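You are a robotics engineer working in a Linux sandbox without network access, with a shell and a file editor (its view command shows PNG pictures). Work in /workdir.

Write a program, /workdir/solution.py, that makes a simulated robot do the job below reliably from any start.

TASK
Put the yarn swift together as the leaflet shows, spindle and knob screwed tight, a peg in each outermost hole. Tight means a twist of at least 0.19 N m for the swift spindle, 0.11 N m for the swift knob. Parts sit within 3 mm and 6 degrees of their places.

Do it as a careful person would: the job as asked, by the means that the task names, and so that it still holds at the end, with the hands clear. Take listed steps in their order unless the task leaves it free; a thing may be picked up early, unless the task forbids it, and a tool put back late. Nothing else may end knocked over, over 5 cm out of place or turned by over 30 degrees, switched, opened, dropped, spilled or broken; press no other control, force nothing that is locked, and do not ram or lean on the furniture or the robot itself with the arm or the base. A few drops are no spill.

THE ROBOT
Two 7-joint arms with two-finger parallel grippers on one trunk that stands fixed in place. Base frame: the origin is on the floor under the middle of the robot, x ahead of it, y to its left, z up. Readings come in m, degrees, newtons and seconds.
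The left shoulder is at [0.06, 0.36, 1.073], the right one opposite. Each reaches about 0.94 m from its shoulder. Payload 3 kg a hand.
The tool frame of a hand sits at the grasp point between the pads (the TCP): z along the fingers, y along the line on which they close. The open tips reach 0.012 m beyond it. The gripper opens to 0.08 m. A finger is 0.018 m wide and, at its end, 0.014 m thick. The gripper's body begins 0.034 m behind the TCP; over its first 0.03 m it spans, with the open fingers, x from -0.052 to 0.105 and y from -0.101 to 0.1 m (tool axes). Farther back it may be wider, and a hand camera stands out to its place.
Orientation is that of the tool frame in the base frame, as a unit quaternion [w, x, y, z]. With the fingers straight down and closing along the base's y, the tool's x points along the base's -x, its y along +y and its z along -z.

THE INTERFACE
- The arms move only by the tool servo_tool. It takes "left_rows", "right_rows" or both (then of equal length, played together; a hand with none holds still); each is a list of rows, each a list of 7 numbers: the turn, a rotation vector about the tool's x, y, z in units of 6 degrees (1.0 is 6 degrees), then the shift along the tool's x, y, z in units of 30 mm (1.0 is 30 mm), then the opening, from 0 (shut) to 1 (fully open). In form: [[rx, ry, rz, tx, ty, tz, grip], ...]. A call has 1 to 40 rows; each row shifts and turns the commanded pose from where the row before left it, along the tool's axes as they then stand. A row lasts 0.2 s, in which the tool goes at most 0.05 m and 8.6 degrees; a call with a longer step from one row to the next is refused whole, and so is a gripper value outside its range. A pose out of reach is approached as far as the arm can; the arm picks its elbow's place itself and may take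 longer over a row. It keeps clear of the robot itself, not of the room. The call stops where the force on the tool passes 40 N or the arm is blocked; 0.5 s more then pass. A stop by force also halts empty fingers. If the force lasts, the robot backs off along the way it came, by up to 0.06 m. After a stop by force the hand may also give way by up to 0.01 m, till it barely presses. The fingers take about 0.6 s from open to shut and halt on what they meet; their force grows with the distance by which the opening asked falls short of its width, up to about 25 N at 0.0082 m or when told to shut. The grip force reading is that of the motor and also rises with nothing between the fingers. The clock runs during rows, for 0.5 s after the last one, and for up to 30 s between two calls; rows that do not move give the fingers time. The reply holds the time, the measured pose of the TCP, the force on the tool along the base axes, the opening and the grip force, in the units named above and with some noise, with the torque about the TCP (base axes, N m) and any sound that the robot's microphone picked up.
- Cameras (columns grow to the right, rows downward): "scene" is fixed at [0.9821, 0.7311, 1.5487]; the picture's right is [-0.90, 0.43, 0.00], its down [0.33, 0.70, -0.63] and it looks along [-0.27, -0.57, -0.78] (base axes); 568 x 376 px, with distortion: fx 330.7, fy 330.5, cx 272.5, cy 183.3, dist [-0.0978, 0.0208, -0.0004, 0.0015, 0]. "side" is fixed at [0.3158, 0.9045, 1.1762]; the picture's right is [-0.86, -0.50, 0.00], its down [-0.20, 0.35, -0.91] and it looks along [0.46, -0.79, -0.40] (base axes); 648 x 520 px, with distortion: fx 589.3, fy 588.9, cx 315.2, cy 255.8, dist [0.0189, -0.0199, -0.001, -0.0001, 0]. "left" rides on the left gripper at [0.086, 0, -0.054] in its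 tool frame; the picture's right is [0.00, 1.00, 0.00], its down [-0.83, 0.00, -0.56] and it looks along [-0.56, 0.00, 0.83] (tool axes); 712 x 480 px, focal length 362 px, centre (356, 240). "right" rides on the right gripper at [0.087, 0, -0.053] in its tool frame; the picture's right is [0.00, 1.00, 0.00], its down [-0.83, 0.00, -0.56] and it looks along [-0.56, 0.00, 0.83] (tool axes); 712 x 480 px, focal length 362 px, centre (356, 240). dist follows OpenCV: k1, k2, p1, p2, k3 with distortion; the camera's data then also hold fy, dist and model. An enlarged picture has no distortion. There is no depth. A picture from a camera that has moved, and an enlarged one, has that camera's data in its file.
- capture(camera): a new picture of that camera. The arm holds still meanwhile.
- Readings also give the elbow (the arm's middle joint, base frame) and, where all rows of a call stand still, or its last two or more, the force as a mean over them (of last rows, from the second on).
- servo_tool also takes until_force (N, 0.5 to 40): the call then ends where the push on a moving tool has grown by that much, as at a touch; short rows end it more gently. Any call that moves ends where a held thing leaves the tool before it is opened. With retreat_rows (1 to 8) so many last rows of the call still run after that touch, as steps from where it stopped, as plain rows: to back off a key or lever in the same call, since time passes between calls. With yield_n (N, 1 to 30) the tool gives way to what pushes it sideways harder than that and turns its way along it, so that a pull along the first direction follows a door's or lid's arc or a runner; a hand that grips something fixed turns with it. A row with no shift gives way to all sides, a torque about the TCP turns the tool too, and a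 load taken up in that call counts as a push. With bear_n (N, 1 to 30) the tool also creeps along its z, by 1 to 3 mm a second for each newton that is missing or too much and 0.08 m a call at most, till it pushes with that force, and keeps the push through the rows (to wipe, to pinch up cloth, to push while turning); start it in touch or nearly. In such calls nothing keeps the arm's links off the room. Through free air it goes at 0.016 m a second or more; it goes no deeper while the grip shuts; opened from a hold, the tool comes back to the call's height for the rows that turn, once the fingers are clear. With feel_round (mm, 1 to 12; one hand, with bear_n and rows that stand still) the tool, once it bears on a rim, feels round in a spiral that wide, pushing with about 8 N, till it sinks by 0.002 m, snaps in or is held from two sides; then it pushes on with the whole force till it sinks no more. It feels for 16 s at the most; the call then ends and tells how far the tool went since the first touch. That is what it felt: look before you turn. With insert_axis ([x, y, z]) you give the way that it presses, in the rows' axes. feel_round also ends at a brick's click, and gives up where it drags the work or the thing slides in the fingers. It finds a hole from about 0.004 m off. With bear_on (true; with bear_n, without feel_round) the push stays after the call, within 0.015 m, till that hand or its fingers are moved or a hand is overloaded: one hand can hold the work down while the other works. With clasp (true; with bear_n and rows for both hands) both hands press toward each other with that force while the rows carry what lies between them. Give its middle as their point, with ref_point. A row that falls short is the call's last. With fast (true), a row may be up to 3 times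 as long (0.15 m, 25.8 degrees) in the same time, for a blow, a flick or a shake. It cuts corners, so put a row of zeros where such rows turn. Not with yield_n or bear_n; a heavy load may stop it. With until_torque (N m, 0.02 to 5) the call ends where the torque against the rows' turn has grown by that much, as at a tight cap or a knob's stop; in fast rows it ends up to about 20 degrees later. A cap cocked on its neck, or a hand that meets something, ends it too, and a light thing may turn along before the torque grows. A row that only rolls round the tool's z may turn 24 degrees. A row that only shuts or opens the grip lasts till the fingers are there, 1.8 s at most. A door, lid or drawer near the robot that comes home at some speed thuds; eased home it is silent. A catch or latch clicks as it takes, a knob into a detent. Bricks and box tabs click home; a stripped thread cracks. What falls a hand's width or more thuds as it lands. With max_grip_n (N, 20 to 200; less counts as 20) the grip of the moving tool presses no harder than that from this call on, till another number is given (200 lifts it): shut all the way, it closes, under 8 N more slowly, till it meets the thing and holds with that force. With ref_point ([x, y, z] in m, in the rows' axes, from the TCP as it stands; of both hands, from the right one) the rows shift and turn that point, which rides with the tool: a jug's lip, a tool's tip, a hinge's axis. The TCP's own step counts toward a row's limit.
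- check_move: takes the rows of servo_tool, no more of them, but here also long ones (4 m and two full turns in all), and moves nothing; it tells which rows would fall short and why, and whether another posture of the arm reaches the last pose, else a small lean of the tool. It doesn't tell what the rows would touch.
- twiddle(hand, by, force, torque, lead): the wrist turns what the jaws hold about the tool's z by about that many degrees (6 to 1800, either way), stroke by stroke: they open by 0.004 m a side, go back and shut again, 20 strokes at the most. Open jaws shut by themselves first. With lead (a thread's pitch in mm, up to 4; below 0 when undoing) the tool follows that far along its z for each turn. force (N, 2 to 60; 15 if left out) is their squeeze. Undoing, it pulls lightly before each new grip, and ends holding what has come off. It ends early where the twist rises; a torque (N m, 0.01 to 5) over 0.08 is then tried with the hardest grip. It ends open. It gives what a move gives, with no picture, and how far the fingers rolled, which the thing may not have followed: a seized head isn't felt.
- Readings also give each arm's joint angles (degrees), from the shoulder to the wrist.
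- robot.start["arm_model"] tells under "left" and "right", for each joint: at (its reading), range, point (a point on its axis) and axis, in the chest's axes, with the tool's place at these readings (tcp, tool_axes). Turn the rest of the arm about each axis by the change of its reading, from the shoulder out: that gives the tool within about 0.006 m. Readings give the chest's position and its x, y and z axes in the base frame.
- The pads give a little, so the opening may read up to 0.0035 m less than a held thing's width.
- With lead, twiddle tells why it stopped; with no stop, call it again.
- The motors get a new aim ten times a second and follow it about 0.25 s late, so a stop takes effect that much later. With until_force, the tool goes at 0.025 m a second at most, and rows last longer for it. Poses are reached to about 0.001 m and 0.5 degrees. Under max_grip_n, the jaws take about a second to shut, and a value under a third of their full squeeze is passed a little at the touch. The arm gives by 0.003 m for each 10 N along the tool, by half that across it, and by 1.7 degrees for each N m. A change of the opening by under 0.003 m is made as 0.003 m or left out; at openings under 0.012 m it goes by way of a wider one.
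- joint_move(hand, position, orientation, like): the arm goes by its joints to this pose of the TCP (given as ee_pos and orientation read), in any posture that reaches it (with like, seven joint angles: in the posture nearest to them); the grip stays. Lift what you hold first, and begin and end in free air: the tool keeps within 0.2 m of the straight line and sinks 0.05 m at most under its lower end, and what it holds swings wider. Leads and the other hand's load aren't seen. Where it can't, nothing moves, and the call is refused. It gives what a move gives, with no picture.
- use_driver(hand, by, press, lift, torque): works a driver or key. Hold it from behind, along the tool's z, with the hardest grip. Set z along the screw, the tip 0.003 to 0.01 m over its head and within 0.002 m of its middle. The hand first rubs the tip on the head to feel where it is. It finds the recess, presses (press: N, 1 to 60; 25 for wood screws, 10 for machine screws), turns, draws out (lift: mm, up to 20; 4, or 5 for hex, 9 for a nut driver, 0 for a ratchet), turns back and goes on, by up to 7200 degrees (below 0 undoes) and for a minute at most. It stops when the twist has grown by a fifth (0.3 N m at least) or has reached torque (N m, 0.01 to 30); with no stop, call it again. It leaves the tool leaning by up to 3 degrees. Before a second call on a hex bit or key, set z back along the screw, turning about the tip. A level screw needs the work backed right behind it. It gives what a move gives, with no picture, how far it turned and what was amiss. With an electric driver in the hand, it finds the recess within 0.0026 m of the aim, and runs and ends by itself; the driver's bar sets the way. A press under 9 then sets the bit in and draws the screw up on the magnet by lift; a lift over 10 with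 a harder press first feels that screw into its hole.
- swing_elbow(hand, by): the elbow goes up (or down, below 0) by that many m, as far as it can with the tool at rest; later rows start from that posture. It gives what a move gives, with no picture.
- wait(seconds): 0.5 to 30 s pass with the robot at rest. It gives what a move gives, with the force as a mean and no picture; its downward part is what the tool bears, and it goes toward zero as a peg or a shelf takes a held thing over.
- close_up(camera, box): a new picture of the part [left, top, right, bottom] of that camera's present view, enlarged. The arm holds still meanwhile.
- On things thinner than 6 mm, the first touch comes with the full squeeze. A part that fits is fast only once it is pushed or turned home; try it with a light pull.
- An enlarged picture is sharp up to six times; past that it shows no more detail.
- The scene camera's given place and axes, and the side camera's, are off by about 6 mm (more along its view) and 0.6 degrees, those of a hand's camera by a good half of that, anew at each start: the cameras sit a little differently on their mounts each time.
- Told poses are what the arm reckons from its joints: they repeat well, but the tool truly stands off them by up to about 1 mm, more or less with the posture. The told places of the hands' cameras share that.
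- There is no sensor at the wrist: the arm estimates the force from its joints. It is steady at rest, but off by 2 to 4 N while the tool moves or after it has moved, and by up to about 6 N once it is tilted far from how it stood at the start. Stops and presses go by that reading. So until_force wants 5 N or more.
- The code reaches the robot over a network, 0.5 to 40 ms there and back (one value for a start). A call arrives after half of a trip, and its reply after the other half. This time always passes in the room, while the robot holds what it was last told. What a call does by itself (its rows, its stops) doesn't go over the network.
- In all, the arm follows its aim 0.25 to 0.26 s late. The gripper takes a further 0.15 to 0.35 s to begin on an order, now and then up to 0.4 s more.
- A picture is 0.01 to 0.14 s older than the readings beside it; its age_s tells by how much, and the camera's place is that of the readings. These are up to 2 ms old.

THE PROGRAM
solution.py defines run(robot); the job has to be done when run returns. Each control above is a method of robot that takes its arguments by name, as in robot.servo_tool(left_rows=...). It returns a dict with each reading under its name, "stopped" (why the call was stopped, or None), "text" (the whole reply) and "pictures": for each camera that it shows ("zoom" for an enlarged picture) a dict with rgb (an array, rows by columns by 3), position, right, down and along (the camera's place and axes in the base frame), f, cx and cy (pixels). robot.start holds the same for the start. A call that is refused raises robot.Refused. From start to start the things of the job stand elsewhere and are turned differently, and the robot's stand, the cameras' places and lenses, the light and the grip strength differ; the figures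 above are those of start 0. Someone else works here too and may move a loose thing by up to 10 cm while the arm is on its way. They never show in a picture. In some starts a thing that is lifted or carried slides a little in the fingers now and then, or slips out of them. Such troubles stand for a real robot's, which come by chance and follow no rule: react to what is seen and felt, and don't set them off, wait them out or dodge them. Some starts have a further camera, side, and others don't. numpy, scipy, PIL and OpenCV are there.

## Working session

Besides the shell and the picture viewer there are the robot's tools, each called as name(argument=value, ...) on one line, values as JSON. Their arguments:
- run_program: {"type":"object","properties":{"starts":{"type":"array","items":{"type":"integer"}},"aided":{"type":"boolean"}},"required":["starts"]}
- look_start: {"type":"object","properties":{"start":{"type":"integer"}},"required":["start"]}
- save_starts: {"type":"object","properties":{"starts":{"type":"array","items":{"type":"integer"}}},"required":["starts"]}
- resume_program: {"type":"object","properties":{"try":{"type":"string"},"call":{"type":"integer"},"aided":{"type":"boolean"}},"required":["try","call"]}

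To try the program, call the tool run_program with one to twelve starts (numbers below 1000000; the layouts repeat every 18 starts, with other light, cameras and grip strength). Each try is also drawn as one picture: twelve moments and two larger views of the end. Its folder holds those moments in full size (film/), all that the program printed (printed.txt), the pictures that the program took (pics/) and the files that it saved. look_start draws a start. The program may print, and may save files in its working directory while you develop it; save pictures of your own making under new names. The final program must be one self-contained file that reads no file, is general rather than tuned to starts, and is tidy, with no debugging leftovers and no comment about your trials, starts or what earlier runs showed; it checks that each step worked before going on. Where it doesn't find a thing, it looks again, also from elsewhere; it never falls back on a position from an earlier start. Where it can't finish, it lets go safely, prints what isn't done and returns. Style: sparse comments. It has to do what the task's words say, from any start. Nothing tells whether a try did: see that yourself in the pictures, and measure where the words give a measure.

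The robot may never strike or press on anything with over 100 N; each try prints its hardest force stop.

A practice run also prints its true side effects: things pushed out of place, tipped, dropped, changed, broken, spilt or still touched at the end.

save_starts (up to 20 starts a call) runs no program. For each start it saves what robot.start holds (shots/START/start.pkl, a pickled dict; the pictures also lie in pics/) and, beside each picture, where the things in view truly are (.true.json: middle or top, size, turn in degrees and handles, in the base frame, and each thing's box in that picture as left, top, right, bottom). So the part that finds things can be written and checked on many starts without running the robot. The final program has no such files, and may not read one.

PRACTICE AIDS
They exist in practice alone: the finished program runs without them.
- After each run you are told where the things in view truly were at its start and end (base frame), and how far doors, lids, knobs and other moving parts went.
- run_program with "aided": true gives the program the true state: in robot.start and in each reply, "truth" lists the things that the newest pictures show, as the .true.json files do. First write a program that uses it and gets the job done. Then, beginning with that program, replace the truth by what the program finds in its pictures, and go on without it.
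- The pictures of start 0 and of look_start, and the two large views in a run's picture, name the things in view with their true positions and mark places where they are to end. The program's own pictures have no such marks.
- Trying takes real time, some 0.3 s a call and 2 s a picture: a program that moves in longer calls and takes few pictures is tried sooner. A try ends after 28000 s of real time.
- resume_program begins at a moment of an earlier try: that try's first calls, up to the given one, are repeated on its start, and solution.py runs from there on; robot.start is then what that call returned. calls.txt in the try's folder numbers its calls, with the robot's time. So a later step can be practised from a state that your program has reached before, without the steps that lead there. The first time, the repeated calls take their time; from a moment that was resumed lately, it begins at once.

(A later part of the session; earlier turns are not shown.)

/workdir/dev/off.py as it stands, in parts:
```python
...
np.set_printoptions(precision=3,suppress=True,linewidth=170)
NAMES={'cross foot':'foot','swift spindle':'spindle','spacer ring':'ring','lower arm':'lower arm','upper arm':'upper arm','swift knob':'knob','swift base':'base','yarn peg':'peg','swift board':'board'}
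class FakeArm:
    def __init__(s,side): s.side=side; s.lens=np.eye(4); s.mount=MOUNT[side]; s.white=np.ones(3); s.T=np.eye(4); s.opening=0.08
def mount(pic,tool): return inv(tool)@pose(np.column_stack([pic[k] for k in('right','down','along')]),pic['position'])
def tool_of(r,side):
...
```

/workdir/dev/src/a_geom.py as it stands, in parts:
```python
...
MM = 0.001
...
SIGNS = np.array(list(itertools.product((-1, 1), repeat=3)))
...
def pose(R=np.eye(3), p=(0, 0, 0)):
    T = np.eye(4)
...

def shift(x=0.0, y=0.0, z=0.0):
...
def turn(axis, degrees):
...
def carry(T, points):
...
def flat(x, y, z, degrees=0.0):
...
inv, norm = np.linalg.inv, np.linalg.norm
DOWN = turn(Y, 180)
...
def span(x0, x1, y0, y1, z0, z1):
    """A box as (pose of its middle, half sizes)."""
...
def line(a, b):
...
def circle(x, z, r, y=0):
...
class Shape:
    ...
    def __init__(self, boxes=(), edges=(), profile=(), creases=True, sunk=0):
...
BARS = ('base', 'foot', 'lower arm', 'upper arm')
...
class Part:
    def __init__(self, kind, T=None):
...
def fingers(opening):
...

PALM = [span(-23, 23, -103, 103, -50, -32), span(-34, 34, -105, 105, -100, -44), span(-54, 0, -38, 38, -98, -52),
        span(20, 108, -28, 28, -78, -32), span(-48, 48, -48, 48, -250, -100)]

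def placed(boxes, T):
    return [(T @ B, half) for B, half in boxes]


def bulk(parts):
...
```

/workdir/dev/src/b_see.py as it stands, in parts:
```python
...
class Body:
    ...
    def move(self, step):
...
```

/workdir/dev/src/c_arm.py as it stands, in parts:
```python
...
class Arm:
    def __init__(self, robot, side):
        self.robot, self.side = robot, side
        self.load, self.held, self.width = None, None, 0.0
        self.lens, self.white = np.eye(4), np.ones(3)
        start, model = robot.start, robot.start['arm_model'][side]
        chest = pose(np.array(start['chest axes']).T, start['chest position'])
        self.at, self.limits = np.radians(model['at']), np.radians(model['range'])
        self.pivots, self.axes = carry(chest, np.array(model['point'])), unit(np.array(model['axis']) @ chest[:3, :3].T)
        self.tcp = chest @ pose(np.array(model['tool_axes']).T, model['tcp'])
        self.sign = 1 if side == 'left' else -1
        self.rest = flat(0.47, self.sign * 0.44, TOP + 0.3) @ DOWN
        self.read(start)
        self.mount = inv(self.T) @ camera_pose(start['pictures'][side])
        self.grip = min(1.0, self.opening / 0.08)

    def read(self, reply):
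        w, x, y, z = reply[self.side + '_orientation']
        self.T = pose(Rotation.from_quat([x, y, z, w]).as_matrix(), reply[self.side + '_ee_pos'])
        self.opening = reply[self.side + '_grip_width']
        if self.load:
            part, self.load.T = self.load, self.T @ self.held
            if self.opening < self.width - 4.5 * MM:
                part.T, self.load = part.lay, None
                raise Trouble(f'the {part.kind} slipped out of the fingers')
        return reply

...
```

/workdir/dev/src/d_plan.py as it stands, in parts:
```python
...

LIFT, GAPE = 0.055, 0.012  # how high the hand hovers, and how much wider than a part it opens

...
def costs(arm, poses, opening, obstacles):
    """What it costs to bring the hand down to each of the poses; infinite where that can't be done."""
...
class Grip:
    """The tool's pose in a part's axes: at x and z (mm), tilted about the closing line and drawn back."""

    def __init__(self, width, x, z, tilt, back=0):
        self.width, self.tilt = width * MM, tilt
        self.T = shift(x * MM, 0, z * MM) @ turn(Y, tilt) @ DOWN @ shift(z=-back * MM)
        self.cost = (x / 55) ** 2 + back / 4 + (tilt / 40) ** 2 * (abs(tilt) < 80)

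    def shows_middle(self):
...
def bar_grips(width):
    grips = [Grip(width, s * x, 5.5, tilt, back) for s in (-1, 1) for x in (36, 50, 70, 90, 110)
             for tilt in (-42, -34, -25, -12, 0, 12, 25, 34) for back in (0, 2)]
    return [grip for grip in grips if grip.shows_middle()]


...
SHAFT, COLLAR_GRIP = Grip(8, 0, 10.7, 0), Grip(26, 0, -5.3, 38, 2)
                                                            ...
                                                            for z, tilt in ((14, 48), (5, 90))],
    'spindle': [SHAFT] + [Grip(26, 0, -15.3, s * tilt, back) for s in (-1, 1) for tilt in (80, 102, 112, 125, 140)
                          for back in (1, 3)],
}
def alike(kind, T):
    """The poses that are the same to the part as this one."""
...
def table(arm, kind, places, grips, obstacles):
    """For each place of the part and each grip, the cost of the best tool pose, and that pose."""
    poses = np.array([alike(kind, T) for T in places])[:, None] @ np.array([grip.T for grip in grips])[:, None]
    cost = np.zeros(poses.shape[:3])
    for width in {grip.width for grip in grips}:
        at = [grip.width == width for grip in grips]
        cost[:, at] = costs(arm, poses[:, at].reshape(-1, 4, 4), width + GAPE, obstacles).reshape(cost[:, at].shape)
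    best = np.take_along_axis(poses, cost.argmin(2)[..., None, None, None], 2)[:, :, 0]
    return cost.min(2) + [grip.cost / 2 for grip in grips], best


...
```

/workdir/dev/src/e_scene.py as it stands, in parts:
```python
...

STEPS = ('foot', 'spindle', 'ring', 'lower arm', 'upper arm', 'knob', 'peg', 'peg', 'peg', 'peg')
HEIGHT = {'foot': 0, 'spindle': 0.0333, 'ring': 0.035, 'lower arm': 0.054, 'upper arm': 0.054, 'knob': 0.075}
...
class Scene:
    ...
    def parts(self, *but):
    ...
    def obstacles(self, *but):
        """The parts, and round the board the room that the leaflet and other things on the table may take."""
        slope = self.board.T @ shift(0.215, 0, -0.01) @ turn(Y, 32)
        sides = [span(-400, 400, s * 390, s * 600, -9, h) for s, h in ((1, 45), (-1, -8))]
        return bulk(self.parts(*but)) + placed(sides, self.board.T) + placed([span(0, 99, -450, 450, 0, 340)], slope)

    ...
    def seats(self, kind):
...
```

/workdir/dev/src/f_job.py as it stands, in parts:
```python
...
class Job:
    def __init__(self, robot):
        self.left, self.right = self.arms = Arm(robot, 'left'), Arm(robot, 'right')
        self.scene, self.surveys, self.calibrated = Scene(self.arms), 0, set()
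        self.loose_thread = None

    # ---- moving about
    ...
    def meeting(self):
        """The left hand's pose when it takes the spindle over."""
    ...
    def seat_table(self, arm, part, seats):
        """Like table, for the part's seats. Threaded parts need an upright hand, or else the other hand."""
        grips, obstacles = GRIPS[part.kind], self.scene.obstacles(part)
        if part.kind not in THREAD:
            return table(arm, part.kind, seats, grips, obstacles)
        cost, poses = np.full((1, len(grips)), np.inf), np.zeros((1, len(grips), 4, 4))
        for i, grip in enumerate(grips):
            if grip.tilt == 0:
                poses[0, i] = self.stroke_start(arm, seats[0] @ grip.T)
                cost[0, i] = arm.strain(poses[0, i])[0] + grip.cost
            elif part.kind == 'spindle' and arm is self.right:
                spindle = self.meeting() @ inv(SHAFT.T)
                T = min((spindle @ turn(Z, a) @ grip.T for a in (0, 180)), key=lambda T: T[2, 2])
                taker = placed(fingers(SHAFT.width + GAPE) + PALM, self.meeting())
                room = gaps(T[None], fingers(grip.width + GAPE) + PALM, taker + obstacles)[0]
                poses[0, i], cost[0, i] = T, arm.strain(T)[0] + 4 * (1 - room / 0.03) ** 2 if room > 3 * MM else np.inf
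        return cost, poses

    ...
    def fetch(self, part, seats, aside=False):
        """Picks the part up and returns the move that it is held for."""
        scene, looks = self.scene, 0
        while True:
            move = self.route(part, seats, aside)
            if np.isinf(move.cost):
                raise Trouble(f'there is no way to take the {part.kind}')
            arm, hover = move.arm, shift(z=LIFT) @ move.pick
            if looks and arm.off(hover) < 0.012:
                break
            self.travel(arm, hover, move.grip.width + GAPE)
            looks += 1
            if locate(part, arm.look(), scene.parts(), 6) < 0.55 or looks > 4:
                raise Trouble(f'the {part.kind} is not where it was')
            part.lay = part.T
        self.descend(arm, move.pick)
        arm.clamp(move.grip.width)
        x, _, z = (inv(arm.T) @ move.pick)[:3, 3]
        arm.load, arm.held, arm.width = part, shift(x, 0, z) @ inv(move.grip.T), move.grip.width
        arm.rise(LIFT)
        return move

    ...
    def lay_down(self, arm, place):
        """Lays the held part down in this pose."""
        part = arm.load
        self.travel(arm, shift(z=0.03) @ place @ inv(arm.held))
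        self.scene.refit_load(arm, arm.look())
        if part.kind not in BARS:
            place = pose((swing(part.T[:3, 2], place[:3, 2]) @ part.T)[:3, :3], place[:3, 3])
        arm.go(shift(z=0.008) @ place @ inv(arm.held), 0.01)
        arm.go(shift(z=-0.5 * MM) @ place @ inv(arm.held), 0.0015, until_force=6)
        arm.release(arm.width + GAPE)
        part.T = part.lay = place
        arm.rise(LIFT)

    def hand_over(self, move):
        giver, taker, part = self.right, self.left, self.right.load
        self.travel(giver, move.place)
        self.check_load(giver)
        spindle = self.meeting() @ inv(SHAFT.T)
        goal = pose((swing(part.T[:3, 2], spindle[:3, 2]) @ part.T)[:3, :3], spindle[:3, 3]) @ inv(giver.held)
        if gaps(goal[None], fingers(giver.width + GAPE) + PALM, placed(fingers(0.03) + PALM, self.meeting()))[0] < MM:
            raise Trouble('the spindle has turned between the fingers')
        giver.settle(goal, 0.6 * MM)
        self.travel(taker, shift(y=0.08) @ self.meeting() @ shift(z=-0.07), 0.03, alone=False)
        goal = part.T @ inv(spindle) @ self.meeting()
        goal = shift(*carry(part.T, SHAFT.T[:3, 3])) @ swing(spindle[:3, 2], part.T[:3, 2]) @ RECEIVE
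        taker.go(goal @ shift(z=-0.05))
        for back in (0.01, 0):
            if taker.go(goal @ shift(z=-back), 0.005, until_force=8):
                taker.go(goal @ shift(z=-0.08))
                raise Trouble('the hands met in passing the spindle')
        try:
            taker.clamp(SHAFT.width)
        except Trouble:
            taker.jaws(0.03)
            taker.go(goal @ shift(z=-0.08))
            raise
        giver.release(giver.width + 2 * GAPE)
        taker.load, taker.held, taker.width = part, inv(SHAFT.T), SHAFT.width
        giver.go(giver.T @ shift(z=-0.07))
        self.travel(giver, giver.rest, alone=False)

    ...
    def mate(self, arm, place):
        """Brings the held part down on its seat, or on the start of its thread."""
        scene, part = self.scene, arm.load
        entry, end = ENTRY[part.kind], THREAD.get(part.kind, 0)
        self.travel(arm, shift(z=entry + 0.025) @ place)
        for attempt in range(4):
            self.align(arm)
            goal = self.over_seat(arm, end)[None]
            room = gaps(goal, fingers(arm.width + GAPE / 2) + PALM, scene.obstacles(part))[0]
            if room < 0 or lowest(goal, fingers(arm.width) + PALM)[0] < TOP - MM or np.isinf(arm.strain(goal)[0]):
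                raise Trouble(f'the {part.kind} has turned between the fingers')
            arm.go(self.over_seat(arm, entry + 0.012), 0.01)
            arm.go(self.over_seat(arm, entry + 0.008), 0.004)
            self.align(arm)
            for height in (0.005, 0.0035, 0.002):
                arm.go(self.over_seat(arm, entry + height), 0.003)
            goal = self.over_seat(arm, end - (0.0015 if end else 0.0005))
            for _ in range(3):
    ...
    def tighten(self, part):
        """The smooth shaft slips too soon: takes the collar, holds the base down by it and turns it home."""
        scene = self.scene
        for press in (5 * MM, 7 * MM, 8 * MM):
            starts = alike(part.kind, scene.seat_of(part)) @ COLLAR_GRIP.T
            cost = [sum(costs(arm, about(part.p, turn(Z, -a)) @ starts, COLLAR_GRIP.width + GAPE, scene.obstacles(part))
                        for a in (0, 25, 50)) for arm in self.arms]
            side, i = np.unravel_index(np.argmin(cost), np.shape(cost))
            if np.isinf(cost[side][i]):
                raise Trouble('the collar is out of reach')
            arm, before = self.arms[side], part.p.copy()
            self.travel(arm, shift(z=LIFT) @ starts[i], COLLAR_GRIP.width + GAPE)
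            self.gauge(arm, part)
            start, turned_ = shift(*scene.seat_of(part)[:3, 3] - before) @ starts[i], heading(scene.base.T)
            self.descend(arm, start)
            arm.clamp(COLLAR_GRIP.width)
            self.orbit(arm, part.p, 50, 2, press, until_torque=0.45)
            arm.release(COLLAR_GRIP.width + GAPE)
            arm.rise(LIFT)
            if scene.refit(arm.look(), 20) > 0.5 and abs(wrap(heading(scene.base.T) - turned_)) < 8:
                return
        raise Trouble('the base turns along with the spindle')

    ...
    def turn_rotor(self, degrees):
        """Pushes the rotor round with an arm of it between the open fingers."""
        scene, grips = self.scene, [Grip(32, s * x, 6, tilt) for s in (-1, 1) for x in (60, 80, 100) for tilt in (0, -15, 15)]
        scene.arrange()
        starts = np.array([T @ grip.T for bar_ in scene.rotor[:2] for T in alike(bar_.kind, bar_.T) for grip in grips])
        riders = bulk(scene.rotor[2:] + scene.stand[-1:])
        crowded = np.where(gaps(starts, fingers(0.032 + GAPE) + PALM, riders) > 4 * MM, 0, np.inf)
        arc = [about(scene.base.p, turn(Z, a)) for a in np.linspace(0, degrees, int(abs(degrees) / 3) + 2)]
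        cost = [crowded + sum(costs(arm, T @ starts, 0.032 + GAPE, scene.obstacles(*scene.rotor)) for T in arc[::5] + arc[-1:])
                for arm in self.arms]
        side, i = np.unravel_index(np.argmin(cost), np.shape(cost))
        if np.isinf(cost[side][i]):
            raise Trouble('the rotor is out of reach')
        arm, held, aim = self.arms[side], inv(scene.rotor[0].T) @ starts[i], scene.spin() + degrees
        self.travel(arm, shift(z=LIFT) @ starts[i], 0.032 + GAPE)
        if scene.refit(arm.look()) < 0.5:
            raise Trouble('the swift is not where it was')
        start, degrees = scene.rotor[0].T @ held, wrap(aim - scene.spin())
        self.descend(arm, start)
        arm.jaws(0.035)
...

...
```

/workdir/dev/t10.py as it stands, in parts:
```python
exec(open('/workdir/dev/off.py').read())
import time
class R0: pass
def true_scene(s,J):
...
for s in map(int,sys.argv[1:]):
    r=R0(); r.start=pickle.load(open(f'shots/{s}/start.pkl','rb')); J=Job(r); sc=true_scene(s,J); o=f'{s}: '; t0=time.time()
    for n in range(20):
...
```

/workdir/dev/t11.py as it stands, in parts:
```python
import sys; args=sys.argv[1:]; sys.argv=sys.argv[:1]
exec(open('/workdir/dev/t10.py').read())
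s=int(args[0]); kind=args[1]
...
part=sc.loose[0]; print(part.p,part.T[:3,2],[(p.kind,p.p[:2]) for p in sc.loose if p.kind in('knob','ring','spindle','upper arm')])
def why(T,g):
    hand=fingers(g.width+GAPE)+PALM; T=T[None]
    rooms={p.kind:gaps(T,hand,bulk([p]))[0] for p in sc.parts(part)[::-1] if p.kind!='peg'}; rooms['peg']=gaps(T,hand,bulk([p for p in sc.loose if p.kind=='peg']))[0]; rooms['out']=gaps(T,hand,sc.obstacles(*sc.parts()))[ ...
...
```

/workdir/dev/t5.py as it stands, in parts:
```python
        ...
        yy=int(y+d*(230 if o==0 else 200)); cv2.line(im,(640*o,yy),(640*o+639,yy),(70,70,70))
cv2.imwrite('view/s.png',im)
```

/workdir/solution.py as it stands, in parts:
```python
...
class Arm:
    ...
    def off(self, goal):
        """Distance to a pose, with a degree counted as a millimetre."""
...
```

View /workdir/runs/008_start0/pics/043_zoom.png

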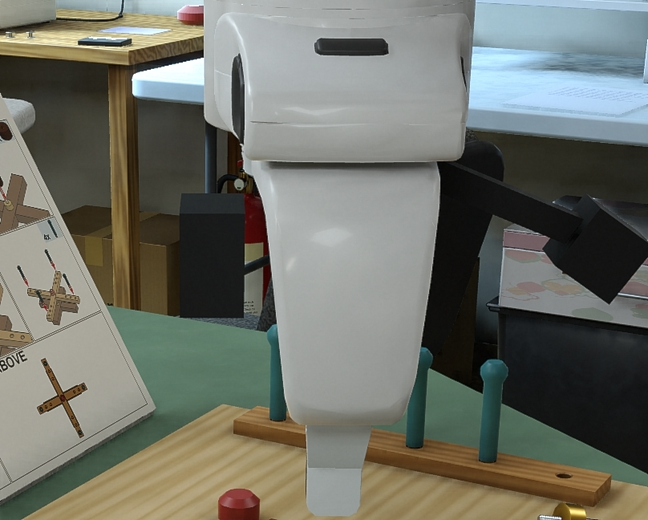

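```bash
cd /workdir; cat > dev/t12.py <<'EOF'
exec(open('/workdir/dev/off.py').read())
def show(name,yaw,boxes,dp):
    pic=json.load(open(f'runs/008_start0/pics/{name}.json')); im=cv2.imread(f'runs/008_start0/pics/{name}.png')
    im=cv2.copyMakeBorder(im,0,40,0,60,cv2.BORDER_CONSTANT)
    C=pose(np.column_stack([pic[k] for k in('right','down','along')]),pic['position']); T=flat(0.55,0.42,0.98,yaw)@DOWN
    def pr(P):
        q=carry(inv(C),carry(T,P)); return np.array([pic['cx'],pic['cy']])+pic['f']*q[:,:2]/q[:,2:]+dp
    for B,h in boxes:
        c=pr(carry(B,SIGNS*h))
        for i in range(8):
            for j in range(i):
                if (SIGNS[i]!=SIGNS[j]).sum()==1: cv2.line(im,tuple(int(v) for v in c[i]),tuple(int(v) for v in c[j]),(0,255,0),1)
    u=pr(np.array([[0.086,0,-0.054]]))[0]; cv2.circle(im,(int(u[0]),int(u[1])),4,(0,0,255),-1)
    return im
def tilted(x,z,a,hx,hy,hz): return shift(x*MM,0,z*MM)@turn(Y,a),np.array([hx,hy,hz])*MM
B=fingers(0.08)[::3]+[span(-20,20,-101,101,-60,-33),span(-31,31,-103,103,-100,-60),span(-53,-28,-30,30,-98,-52),tilted(93,-64,-34,12,12,12),tilted(58,-82,-25,32,6,5)]
dp=np.array(eval(sys.argv[1]))
cv2.imwrite('view/s.png',np.hstack([show('043_zoom',30,B,dp),show('045_zoom',120,B,dp)]))
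EOF
python3 dev/t12.py "(0,0)"
```

```text
(no output)
```

View /workdir/view/s.png

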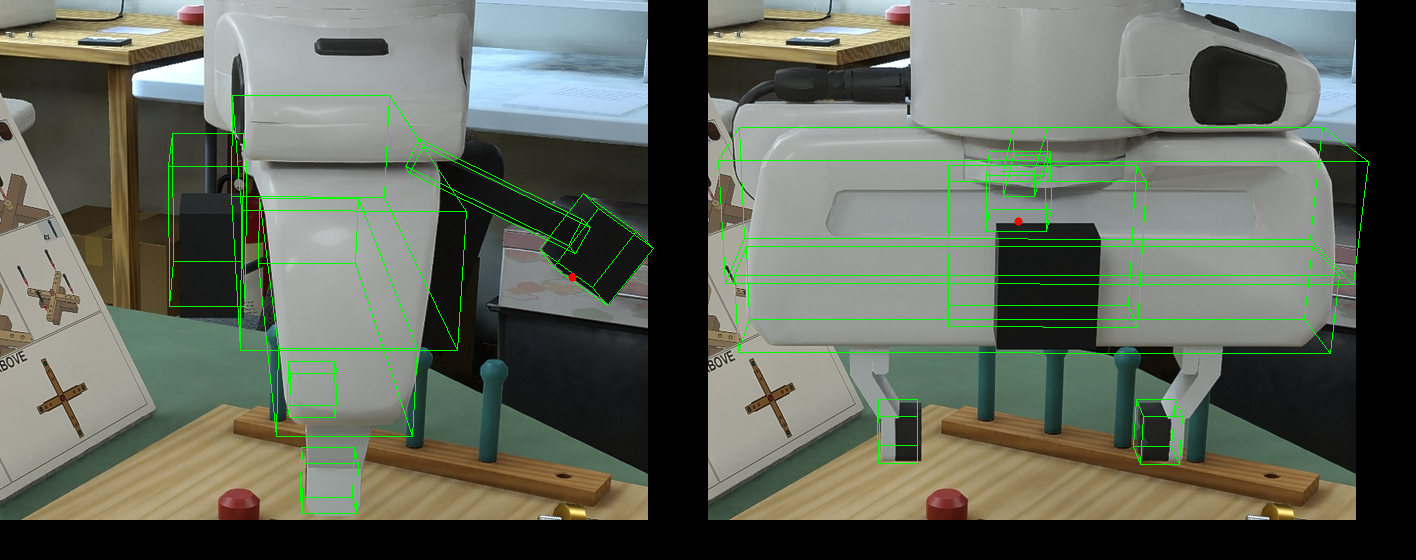

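```bash
cd /workdir; df -h . | tail -1; python3 - <<'EOF'
import re
p='dev/src/a_geom.py'; s=open(p).read()
old=s[s.index("PALM = ["):s.index("def placed")]
new='''PALM = [span(-21, 21, -102, 102, -60, -32), span(-31, 31, -103, 103, -105, -52), span(-54, -28, -20, 20, -90, -48),
        (shift(0.093, 0, -0.064) @ turn(Y, -34), np.full(3, 0.013)),
        (shift(0.058, 0, -0.082) @ turn(Y, -25), np.array([0.032, 0.007, 0.006])), span(-48, 48, -48, 48, -250, -100)]


'''
open(p,'w').write(s.replace(old,new))
p='dev/src/d_plan.py'; s=open(p).read()
s=s.replace('''    grips = [Grip(width, s * x, 5.5, tilt, back) for s in (-1, 1) for x in (36, 50, 70, 90, 110)
             for tilt in (-42, -34, -25, -12, 0, 12, 25, 34) for back in (0, 2)]
    return [grip for grip in grips if grip.shows_middle()]
''','''    return [Grip(width, s * x, 5.5, tilt, back) for s in (-1, 1) for x in (36, 50, 70, 90, 110)
            for tilt in (-34, -25, -12, 0, 12, 25, 34) for back in (0, 2)]
''')
s=s.replace('''                          for back in (1, 3)],''','''                          for back in (1, 3)] + [Grip(8, 0, 4, s * tilt, 5) for s in (-1, 1) for tilt in (90, 102, 115)],''')
open(p,'w').write(s)
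p='dev/src/f_job.py'; s=open(p).read()
s=s.replace('''            return table(arm, part.kind, seats, grips, obstacles)
''','''            cost, poses = table(arm, part.kind, seats, grips, obstacles)
            return cost + [0 if part.kind not in BARS or grip.shows_middle() else np.inf for grip in grips], poses
''')
open(p,'w').write(s)
p='dev/src/e_scene.py'; s=open(p).read()
s=s.replace("((1, 45), (-1, -8))","((1, 38), (-1, -8))")
open(p,'w').write(s)
import json,glob
seen={}
for st in range(18):
    T={}
    for f in glob.glob(f'shots/{st}/pics/*.true.json'):
        for t in json.load(open(f))['things']: T[t['name']]=t
    print(st,[(n,t.get('centre'),t.get('size')) for n,t in T.items() if n not in('cross foot','swift spindle','spacer ring','lower arm','upper arm','swift knob','swift base','yarn peg','swift board') and 'leaflet' not in n and 'rack' not in n])
EOF
```

```text
/dev/vda        252G  1.9G   80G   3% /
0 []
1 []
2 []
3 []
4 []
5 []
6 []
7 []
8 []
9 []
10 []
11 []
12 []
13 []
14 []
15 []
16 []
17 []
```

```bash
cd /workdir; (python3 dev/t10.py 0 1 2 3 4 5 6 7 8 > /tmp/a.txt 2>&1 &  python3 dev/t10.py 9 10 11 12 13 14 15 16 17 > /tmp/b.txt 2>&1; wait); cat /tmp/a.txt /tmp/b.txt | sed 's/| peg.*peg/| peg../'
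```

```text
0:  | foo R c5.9 x-90 t-25 r0>0 | spi R c4.8 x3 t102 r48>-90 | rin L c4.4 x-0 t0 r-0>0 | kno L c11.5 x-0 t-12 r-30 ASIDE[0.6  0.32] | low L c2.6 x-36 t0 r-0>-90 | upp L c3.6 x50 t0 r-0>0 | kno L c1.3 x-0 t0 r-0>80 | peg.. R c3.2 x0 t-25 r0>0 7s
1:  | rin L c10.5 x-0 t0 r-0 ASIDE[0.65 0.07] | foo R c6.3 x-90 t-25 r0>0 | spi R c4.6 x3 t102 r-39>-90 | rin L c4.4 x-0 t0 r0>0 | kno L c10.0 x-0 t-12 r-60 ASIDE[0.65 0.02] | low L c3.2 x36 t0 r-0>-90 | upp L c3.6 x-36 t0 r0>0 | kno L c1.4 x-0 t0 r0>80 | peg.. R c3.2 x0 t-25 r0>0 12s
2:  | rin L c10.0 x-0 t0 r-0 ASIDE[0.6  0.27] | foo R c6.1 x-90 t-25 r0>0 | spi R c4.6 x3 t102 r-34>-90 | rin L c4.1 x-0 t0 r-0>0 | low L c2.6 x-36 t0 r0>-90 | upp L c3.6 x50 t0 r-0>0 | kno L c1.4 x-0 t0 r0>80 | peg.. R c3.2 x0 t-25 r0>0 6s
3:  | rin L c10.5 x-0 t0 r0 ASIDE[0.65 0.07] | foo R c5.9 x-90 t-25 r0>0 | spi R c5.3 x3 t102 r-2>-90 | rin L c4.4 x-0 t0 r0>0 | low L c2.6 x-36 t0 r0>-90 | upp L c3.6 x50 t0 r-0>0 | kno L c1.4 x-0 t0 r0>80 | peg.. R c3.2 x0 t-25 r0>0 6s
4:  | foo R c6.1 x-90 t-25 r0>0 | spi R c4.6 x3 t102 r65>-90 | rin L c4.4 x-0 t0 r30>-0 | low L c2.6 x-36 t0 r0>-90 | upp L c3.9 x50 t0 r-173>0 | kno L c3.2 x-0 t0 r-0>80 | peg.. R c3.2 x0 t-25 r0>0 4s
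5:  | rin L c10.5 x-0 t0 r0 ASIDE[0.65 0.07] | foo R c8.0 x-110 t-25 r0>0 | spi R c4.6 x-3 t-102 r14>90 | rin L c4.4 x-0 t0 r-0>-0 | low L c2.6 x-36 t0 r0>-90 | upp L c3.6 x50 t0 r0>0 | kno L c1.6 x-0 t0 r0>80 | peg.. R c3.2 x0 t-25 r-0>0 6s
6:  | foo R c7.2 x-110 t-25 r0>0 | spi R c6.8 x3 t102 r98>-90 | rin L c4.4 x0 t25 r0>-90 | low L c2.6 x-36 t0 r0>-90 | upp L c3.6 x50 t0 r-0>0 | kno L c1.4 x-0 t0 r-0>80 | peg.. R c3.2 x0 t-25 r0>0 4s
7:  | foo L c3.1 x-50 t-12 r-8>0 | spi R c6.3 x3 t102 r96>-90 | rin L c4.7 x0 t12 r2>-0 | low L c2.6 x-36 t0 r0>-90 | upp L c3.6 x50 t0 r0>0 | kno R c10.9 x0 t12 r180 ASIDE[0.66 0.02] | kno L c1.4 x-0 t0 r-0>80 | peg.. R c3.2 x0 t-25 r0>0 8s
8:  | rin L c10.5 x-0 t0 r0 ASIDE[0.6  0.07] | foo L c4.7 x-70 t-12 r-5>0 | spi R c5.8 x3 t102 r-14>-90 | rin L c4.4 x-0 t0 r0>0 | low L c2.6 x-36 t0 r0>-90 | upp L c5.4 x50 t-12 r-5>0 | kno L c1.4 x-0 t0 r-0>80 | peg.. R c3.2 x0 t-25 r0>0 7s
9:  | foo R c5.9 x-90 t-25 r0>0 | spindle IMPOSSIBLE | rin L c4.4 x-0 t0 r0>0 | low L c3.9 x-36 t0 r3>-90 | upp L c3.6 x50 t0 r0>0 | kno L c1.4 x-0 t0 r0>80 | peg.. R c3.2 x0 t-25 r-0>0 5s
10:  | rin L c10.5 x-0 t0 r0 ASIDE[0.65 0.07] | foo L c3.3 x-50 t-12 r-3>0 | spi R c5.8 x3 t102 r27>-90 | rin L c4.4 x-0 t0 r0>-0 | low L c2.6 x-36 t0 r-2>-90 | upp L c3.6 x50 t0 r0>0 | kno L c1.4 x-0 t0 r-0>80 | peg.. R c3.2 x0 t-25 r0>0 5s
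11:  | foo R c7.7 x-91 t-25 r0>0 | spindle IMPOSSIBLE | rin L c4.4 x-0 t0 r0>0 | low L c2.6 x-36 t0 r0>-90 | upp L c3.6 x50 t0 r0>0 | kno L c1.4 x-0 t0 r0>80 | peg.. R c3.2 x0 t-25 r0>0 8s
12:  | foo L c21.2 x-111 t-25 r-92 ASIDE[ 0.64 -0.03] | foo L c3.0 x50 t0 r-180>0 | spindle IMPOSSIBLE | rin L c4.5 x-0 t0 r-60>0 | low L c2.6 x-36 t0 r0>-90 | upp L c3.6 x50 t0 r-0>0 | kno L c1.4 x-0 t0 r0>80 | peg.. R c3.2 x0 t-25 r-0>0 9s
13:  | foo R c7.0 x-90 t-25 r0>0 | spi R c4.6 x3 t102 r-44>-90 | rin L c4.5 x-0 t0 r-60>0 | low L c2.6 x-36 t0 r1>-90 | upp L c3.6 x50 t0 r0>0 | kno L c10.0 x-0 t-12 r-0 ASIDE[0.65 0.02] | kno L c1.4 x-0 t0 r0>80 | peg.. R c3.2 x0 t-25 r0>0 8s
14:  | foo R c8.0 x-90 t-25 r0>0 | spi R c4.6 x3 t102 r13>-90 | rin L c4.2 x-0 t0 r0>0 | low L c2.6 x-36 t0 r9>-90 | upp L c3.6 x50 t0 r-0>0 | kno L c1.4 x-0 t0 r0>80 | peg.. R c3.2 x0 t-25 r0>0 5s
15:  | foot IMPOSSIBLE | spindle IMPOSSIBLE | rin L c4.4 x-0 t0 r0>0 | low L c3.2 x-36 t0 r-0>-90 | upp L c3.6 x50 t0 r0>0 | kno L c1.4 x-0 t0 r0>83 | peg.. R c3.3 x0 t-25 r15>0 8s
16:  | rin L c9.4 x-0 t0 r0 ASIDE[0.6  0.32] | foo R c6.1 x-90 t-25 r-8>0 | spi L c1.2 x0 t0 r-195>80 | rin L c3.8 x-0 t0 r0>0 | low L c5.0 x36 t0 r0>-90 | upp L c3.6 x-36 t0 r5>0 | kno L c1.4 x-0 t0 r0>80 | peg.. R c3.2 x0 t-25 r-0>0 6s
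17:  | foo L c5.4 x-70 t-12 r-10>0 | spi R c4.7 x-3 t-102 r-71>90 | rin L c4.5 x-0 t0 r-75>0 | low L c2.6 x-36 t0 r0>-90 | upp L c3.6 x50 t0 r-0>0 | kno L c1.4 x-0 t0 r0>80 | peg.. R c3.2 x0 t-25 r0>0 5s
```

```bash
cd /workdir; for s in 9 11 12 15; do python3 dev/t11.py $s spindle | awk 'NR==1 || /^102|^90|^115/'; done; python3 dev/t11.py 15 foot 100
```

```text
[ 0.583 -0.146  0.74 ] [-0.32  -0.914 -0.251] [('spindle', array([ 0.583, -0.146])), ('ring', array([0.563, 0.318])), ('upper arm', array([0.755, 0.493])), ('knob', array([ 0.595, -0.087]))]
102 fl3 Linf R0.0 rac-9 peg-5
102 fl5 Linf R0.0 rac-7 peg-5
90 fl1 Linf R0.0 rac-3 peg1
102 fl3 Linf R0.0 rac-2 peg-3
115 fl1 L0.6 R0.0 rac-3 peg-5
[ 0.602 -0.139  0.74 ] [-0.677 -0.701 -0.223] [('spindle', array([ 0.602, -0.139])), ('ring', array([0.585, 0.162])), ('upper arm', array([0.755, 0.493])), ('knob', array([0.667, 0.002]))]
102 fl3 L0.0 R0.0 rac-9 peg-11
102 fl5 L0.0 R0.0 rac-7 peg-11
90 fl1 L0.0 R0.0 rac-11
102 fl3 L0.0 R0.0 rac-9
115 fl1 L0.0 R0.0 rac-11 peg-11
[ 0.591 -0.143  0.74 ] [ 0.832  0.515 -0.207] [('spindle', array([ 0.591, -0.143])), ('ring', array([0.626, 0.22 ])), ('upper arm', array([0.755, 0.493])), ('knob', array([ 0.587, -0.069]))]
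102 fl3 L0.0 R0.0 rac2
102 fl5 L0.0 R0.0 rac2
90 fl1 L0.0 R0.0 rac-10
102 fl3 L0.0 R0.0 rac-9
115 fl1 L0.0 R0.2 rac-9
[ 0.637 -0.07   0.74 ] [-0.822  0.521 -0.23 ] [('spindle', array([ 0.637, -0.07 ])), ('ring', array([0.63 , 0.357])), ('upper arm', array([0.746, 0.535])), ('knob', array([0.574, 0.069]))]
102 fl3 L0.0 R0.0 rac-9 peg-10
102 fl5 L0.0 R0.0 rac-7 peg-10
90 fl1 L0.0 R0.0 rac-2
102 fl3 L0.0 R0.0 rac-1
115 fl1 L0.0 R0.0 rac-1 peg-9
[ 0.755 -0.027  0.74 ] [0. 0. 1.] [('spindle', array([ 0.637, -0.07 ])), ('ring', array([0.63 , 0.357])), ('upper arm', array([0.746, 0.535])), ('knob', array([0.574, 0.069]))]
x-111 t-34 fl2 L0.0 R0.0 spi-4   ||   fl2 L2.4 R0.0 
x-111 t-25 fl4 L0.0 R0.0 spi-4   ||   fl4 L0.2 R0.1 
x-110 t-12 fl5 L0.0 R0.0 spi-4   ||   fl5 L0.0 R2.9 
x-110 t0 fl6 L0.0 R0.0 spi-4   ||   fl6 L0.0 Rinf 
x-110 t12 fl5 L0.0 R0.0 spi-4 peg-7   ||   fl5 L0.0 Rinf 
x-109 t25 fl4 L0.2 R0.0 spi-4 peg-23   ||   fl4 L0.0 Rinf 
x-109 t34 fl3 Linf R0.7 spi-6 peg-25   ||   fl3 L0.0 Rinf 
x109 t-34 fl2 Linf R0.7 spi-6 peg-28   ||   fl2 L0.0 Rinf bas-7
x109 t-25 fl4 L0.2 R0.0 spi-4 peg-26   ||   fl4 L0.0 Rinf 
x110 t-12 fl5 L0.0 R0.0 spi-4 peg-7   ||   fl5 L0.0 Rinf 
x110 t0 fl6 L0.0 R0.0 spi-4   ||   fl6 L0.0 Rinf 
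x110 t12 fl5 L0.0 R0.0 spi-4   ||   fl5 L0.0 R2.8 
x111 t25 fl4 L0.0 R0.0 spi-4   ||   fl4 L0.2 R0.1 
x111 t34 fl3 L0.0 R0.0 spi-4   ||   fl3 L2.5 R0.0 
```

```bash
cd /workdir; cat > dev/t13.py <<'EOF'
import sys; args=sys.argv[1:]; sys.argv=sys.argv[:1]
exec(open('/workdir/dev/t10.py').read())
ims=[]
for s in map(int,args):
    r=R0(); r.start=pickle.load(open(f'shots/{s}/start.pkl','rb')); J=Job(r); sc=true_scene(s,J)
    im=np.full((500,500,3),255,np.uint8); c=sc.board.p
    px=lambda P:np.column_stack([250-(P[:,1]-c[1]+0.27)*2000,330-(P[:,0]-c[0]+0.13)*2000]).astype(np.int32)
    for p in [sc.board]+sc.parts():
        for T,h in bulk([p]): cv2.polylines(im,[cv2.convexHull(px(carry(T,SIGNS*h)))],True,(0,0,255) if p.kind=='spindle' else (0,0,0),1)
    cv2.putText(im,str(s),(10,490),0,1,(255,0,0)); ims.append(im)
cv2.imwrite('view/s.png',np.hstack(ims))
EOF
python3 dev/t13.py 9 11 12 15
```

```text
(no output)
```

View /workdir/view/s.png

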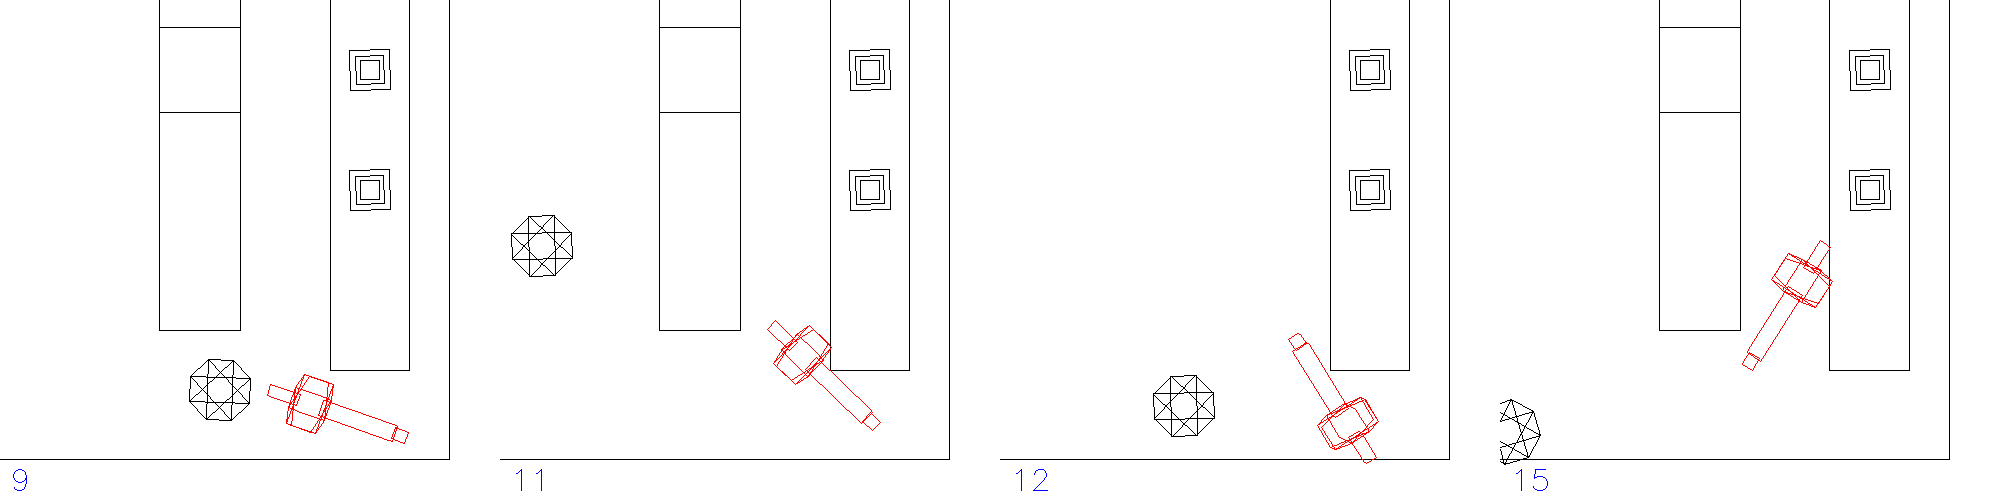

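```bash
cd /workdir; cat > dev/t14.py <<'EOF'
import sys; sys.argv=['x','15','foot','200']
exec(open('/workdir/dev/t11.py').read())
for GAPE in (0.012,0.007):
  for x in (70,76,82,88):
    for t in (-34,-42):
        g=Grip(40,-x,5.5,t,2); P=min(alike(kind,part.T)@g.T,key=lambda T:T[0,3]); Q=min(alike(kind,sc.seats(kind)[0])@g.T,key=lambda T:T[0,3])
        print(GAPE,x,t,why(P,g),'  ||  ',why(Q,g),g.shows_middle())
EOF
python3 dev/t14.py
```

```text
[ 0.755 -0.027  0.74 ] [0. 0. 1.] [('spindle', array([ 0.637, -0.07 ])), ('ring', array([0.63 , 0.357])), ('upper arm', array([0.746, 0.535])), ('knob', array([0.574, 0.069]))]
0.012 70 -34 fl2 L0.0 R0.0 spi4 peg4   ||   fl2 L1.4 R1.4  True
0.012 70 -42 fl-12 L0.0 R0.2 spi-0   ||   fl-12 Linf R0.7  True
0.012 76 -34 fl2 L0.0 R0.0 spi2   ||   fl2 L1.5 R0.8  True
0.012 76 -42 fl-12 L0.0 R0.3 spi-1   ||   fl-12 Linf R0.4  True
0.012 82 -34 fl2 L0.0 R0.0 spi-3   ||   fl2 L1.7 R0.4  True
0.012 82 -42 fl-12 L0.0 R0.3 spi-5   ||   fl-12 Linf R0.2  True
0.012 88 -34 fl2 L0.0 R0.0 spi-6   ||   fl2 L1.8 R0.2  True
0.012 88 -42 fl-12 L0.0 R0.4 spi-8   ||   fl-12 Linf R0.1  True
0.007 70 -34 fl2 L0.0 R0.0 spi4 peg4   ||   fl2 L1.4 R1.4  True
0.007 70 -42 fl-12 L0.0 R0.2 spi-0   ||   fl-12 Linf R0.7  True
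0.007 76 -34 fl2 L0.0 R0.0 spi2   ||   fl2 L1.5 R0.8  True
0.007 76 -42 fl-12 L0.0 R0.3 spi-1   ||   fl-12 Linf R0.4  True
0.007 82 -34 fl2 L0.0 R0.0 spi-2   ||   fl2 L1.7 R0.4  True
0.007 82 -42 fl-12 L0.0 R0.3 spi-4   ||   fl-12 Linf R0.2  True
0.007 88 -34 fl2 L0.0 R0.0 spi-5   ||   fl2 L1.8 R0.2  True
0.007 88 -42 fl-12 L0.0 R0.4 spi-6   ||   fl-12 Linf R0.1  True
```

```bash
cd /workdir; python3 - <<'EOF'
p='dev/src/a_geom.py'; s=open(p).read()
old=s[s.index("PALM = ["):s.index("def placed")]
new='''PALM = [span(-19, 19, -102, 102, -46, -32), span(-22, 22, -103, 103, -66, -46), span(-28, 28, -103, 103, -105, -66),
        span(-54, -28, -20, 20, -90, -48), (shift(0.093, 0, -0.064) @ turn(Y, -34), np.full(3, 0.013)),
        (shift(0.058, 0, -0.082) @ turn(Y, -25), np.array([0.032, 0.007, 0.006])), span(-48, 48, -48, 48, -250, -100)]


'''
open(p,'w').write(s.replace(old,new))
p='dev/src/d_plan.py'; s=open(p).read()
s=s.replace('''    def __init__(self, width, x, z, tilt, back=0):
        self.width, self.tilt = width * MM, tilt
''','''    def __init__(self, width, x, z, tilt, back=0, gape=12):
        self.width, self.open, self.tilt = width * MM, (width + gape) * MM, tilt
''')
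s=s.replace("self.cost = (x / 55) ** 2 + back / 4 + (tilt / 40) ** 2 * (abs(tilt) < 80)","self.cost = (x / 55) ** 2 + back / 4 + (tilt / 40) ** 2 * (abs(tilt) < 80) + (12 - gape) / 2")
s=s.replace("LIFT, GAPE = 0.055, 0.012  # how high the hand hovers, and how much wider than a part it opens","LIFT = 0.055  # how high the hand hovers")
s=s.replace('''    'spindle': [SHAFT] + [Grip(26, 0, -15.3, s * tilt, back) for s in (-1, 1) for tilt in (80, 102, 112, 125, 140)
                          for back in (1, 3)] + [Grip(8, 0, 4, s * tilt, 5) for s in (-1, 1) for tilt in (90, 102, 115)],''',
'''    'spindle': [SHAFT] + [Grip(26, 0, -15.3, s * tilt, 2, gape) for s in (-1, 1) for tilt in (80, 102, 112, 125)
                          for gape in (12, 7)]
    + [Grip(8, 0, z, s * 102, back, 7) for s in (-1, 1) for z, back in ((4, 4), (14, 6), (22, 7.5), (28, 9))],''')
s=s.replace('''    for width in {grip.width for grip in grips}:
        at = [grip.width == width for grip in grips]
        cost[:, at] = costs(arm, poses[:, at].reshape(-1, 4, 4), width + GAPE, obstacles).reshape(cost[:, at].shape)''',
'''    for opening in {grip.open for grip in grips}:
        at = [grip.open == opening for grip in grips]
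        cost[:, at] = costs(arm, poses[:, at].reshape(-1, 4, 4), opening, obstacles).reshape(cost[:, at].shape)''')
open(p,'w').write(s)
p='dev/src/c_arm.py'; s=open(p).read()
s=s.replace("self.load, self.held, self.width = None, None, 0.0","self.load = self.held = self.grasp = None")
s=s.replace("self.opening < self.width - 4.5 * MM","self.opening < self.grasp.width - 4.5 * MM")
open(p,'w').write(s)
p='dev/src/f_job.py'; s=open(p).read()
s=s.replace("SHAFT.width + GAPE","SHAFT.open").replace("COLLAR_GRIP.width + GAPE","COLLAR_GRIP.open").replace("grip.width + GAPE","grip.open")
s=s.replace("arm.width + GAPE / 2","arm.grasp.open - 6 * MM").replace("arm.width + GAPE","arm.grasp.open").replace("fingers(arm.width)","fingers(arm.grasp.width)")
s=s.replace("giver.width + GAPE","giver.grasp.open").replace("giver.width + 2 * GAPE","0.05").replace("0.032 + GAPE","0.044")
s=s.replace("arm.load, arm.held, arm.width = part, shift(x, 0, z) @ inv(move.grip.T), move.grip.width","arm.load, arm.held, arm.grasp = part, shift(x, 0, z) @ inv(move.grip.T), move.grip")
s=s.replace("taker.load, taker.held, taker.width = part, inv(SHAFT.T), SHAFT.width","taker.load, taker.held, taker.grasp = part, inv(SHAFT.T), SHAFT")
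s=s.replace("        self.loose_thread = None\n","").replace("        goal = part.T @ inv(spindle) @ self.meeting()\n","")
open(p,'w').write(s)
p='dev/t11.py'; s=open(p).read(); open(p,'w').write(s.replace("g.width+GAPE","g.open"))
EOF
grep -n "GAPE\|\.width" dev/src/*.py | head -30;  (python3 dev/t10.py 9 11 > /tmp/a.txt 2>&1 &  python3 dev/t10.py 12 15 > /tmp/b.txt 2>&1; wait); cat /tmp/a.txt /tmp/b.txt | sed 's/| peg.*peg/| peg../'
```

```text
dev/src/c_arm.py:27:            if self.opening < self.grasp.width - 4.5 * MM:
dev/src/d_plan.py:49:        self.width, self.open, self.tilt = width * MM, (width + gape) * MM, tilt
dev/src/f_job.py:145:        arm.clamp(move.grip.width)
dev/src/f_job.py:186:            taker.clamp(SHAFT.width)
dev/src/f_job.py:220:            if room < 0 or lowest(goal, fingers(arm.grasp.width) + PALM)[0] < TOP - MM or np.isinf(arm.strain(goal)[0]):
dev/src/f_job.py:284:                arm.clamp(grip.width)
dev/src/f_job.py:316:            arm.clamp(COLLAR_GRIP.width)
dev/src/f_job.py:412:                arm.jaws(min(0.08, arm.opening + GAPE))
9:  | foo R c5.9 x-90 t-25 r0>0 | spindle IMPOSSIBLE | rin L c4.4 x-0 t0 r0>0 | low L c3.9 x-36 t0 r3>-90 | upp L c3.6 x50 t0 r0>0 | kno L c1.4 x-0 t0 r0>80 | peg.. R c3.2 x0 t-25 r-0>0 6s
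11:  | foo R c7.7 x-91 t-25 r0>0 | spindle IMPOSSIBLE | rin L c4.4 x-0 t0 r0>0 | low L c2.6 x-36 t0 r0>-90 | upp L c3.6 x50 t0 r0>0 | kno L c1.4 x-0 t0 r0>80 | peg.. R c3.2 x0 t-25 r0>0 6s
12:  | foo L c21.2 x-111 t-25 r-92 ASIDE[ 0.64 -0.03] | foo L c3.0 x50 t0 r-180>0 | spi R c8.3 x-2 t-102 r32>90 | rin L c4.5 x-0 t0 r-60>0 | low L c2.6 x-36 t0 r0>-90 | upp L c3.6 x50 t0 r-0>0 | kno L c1.4 x-0 t0 r0>80 | peg.. R c3.2 x0 t-25 r-0>0 6s
15:  | foo L c10.1 x-71 t-34 r0>0 | spi L c17.8 x7 t102 r-32 ASIDE[0.68 0.02] | spi R c4.5 x2 t102 r-0>-90 | rin L c4.4 x-0 t0 r0>0 | low L c3.2 x-36 t0 r-0>-90 | upp L c3.6 x50 t0 r0>0 | kno L c1.4 x-0 t0 r0>83 | peg.. R c3.3 x0 t-25 r15>0 6s
```

```bash
cd /workdir; sed -i 's/arm.opening + GAPE/arm.opening + 0.012/' dev/src/f_job.py; for s in 9 11; do python3 dev/t11.py $s spindle | tail -8; done
```

```text
-102 fl2 L0.0 Rinf rac-0 peg-2
-102 fl1 L0.0 Rinf rac3 peg1
-102 fl1 L0.0 Rinf rac6 peg6
-102 fl1 L0.0 Rinf 
102 fl2 Linf R0.0 rac-0 peg-2
102 fl1 Linf R0.0 rac3 peg1
102 fl1 Linf R0.0 rac6 peg6
102 fl1 Linf R0.0 
-102 fl2 L0.0 R3.0 rac-10
-102 fl2 L0.0 R3.0 rac-9
-102 fl1 L0.0 R3.0 rac-4
-102 fl2 L0.0 R3.0 rac0
102 fl2 L0.0 R0.0 rac-10
102 fl2 L0.0 R0.0 rac-9
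102 fl1 L0.0 R0.0 rac-4
102 fl2 L0.0 R0.0 rac0
```

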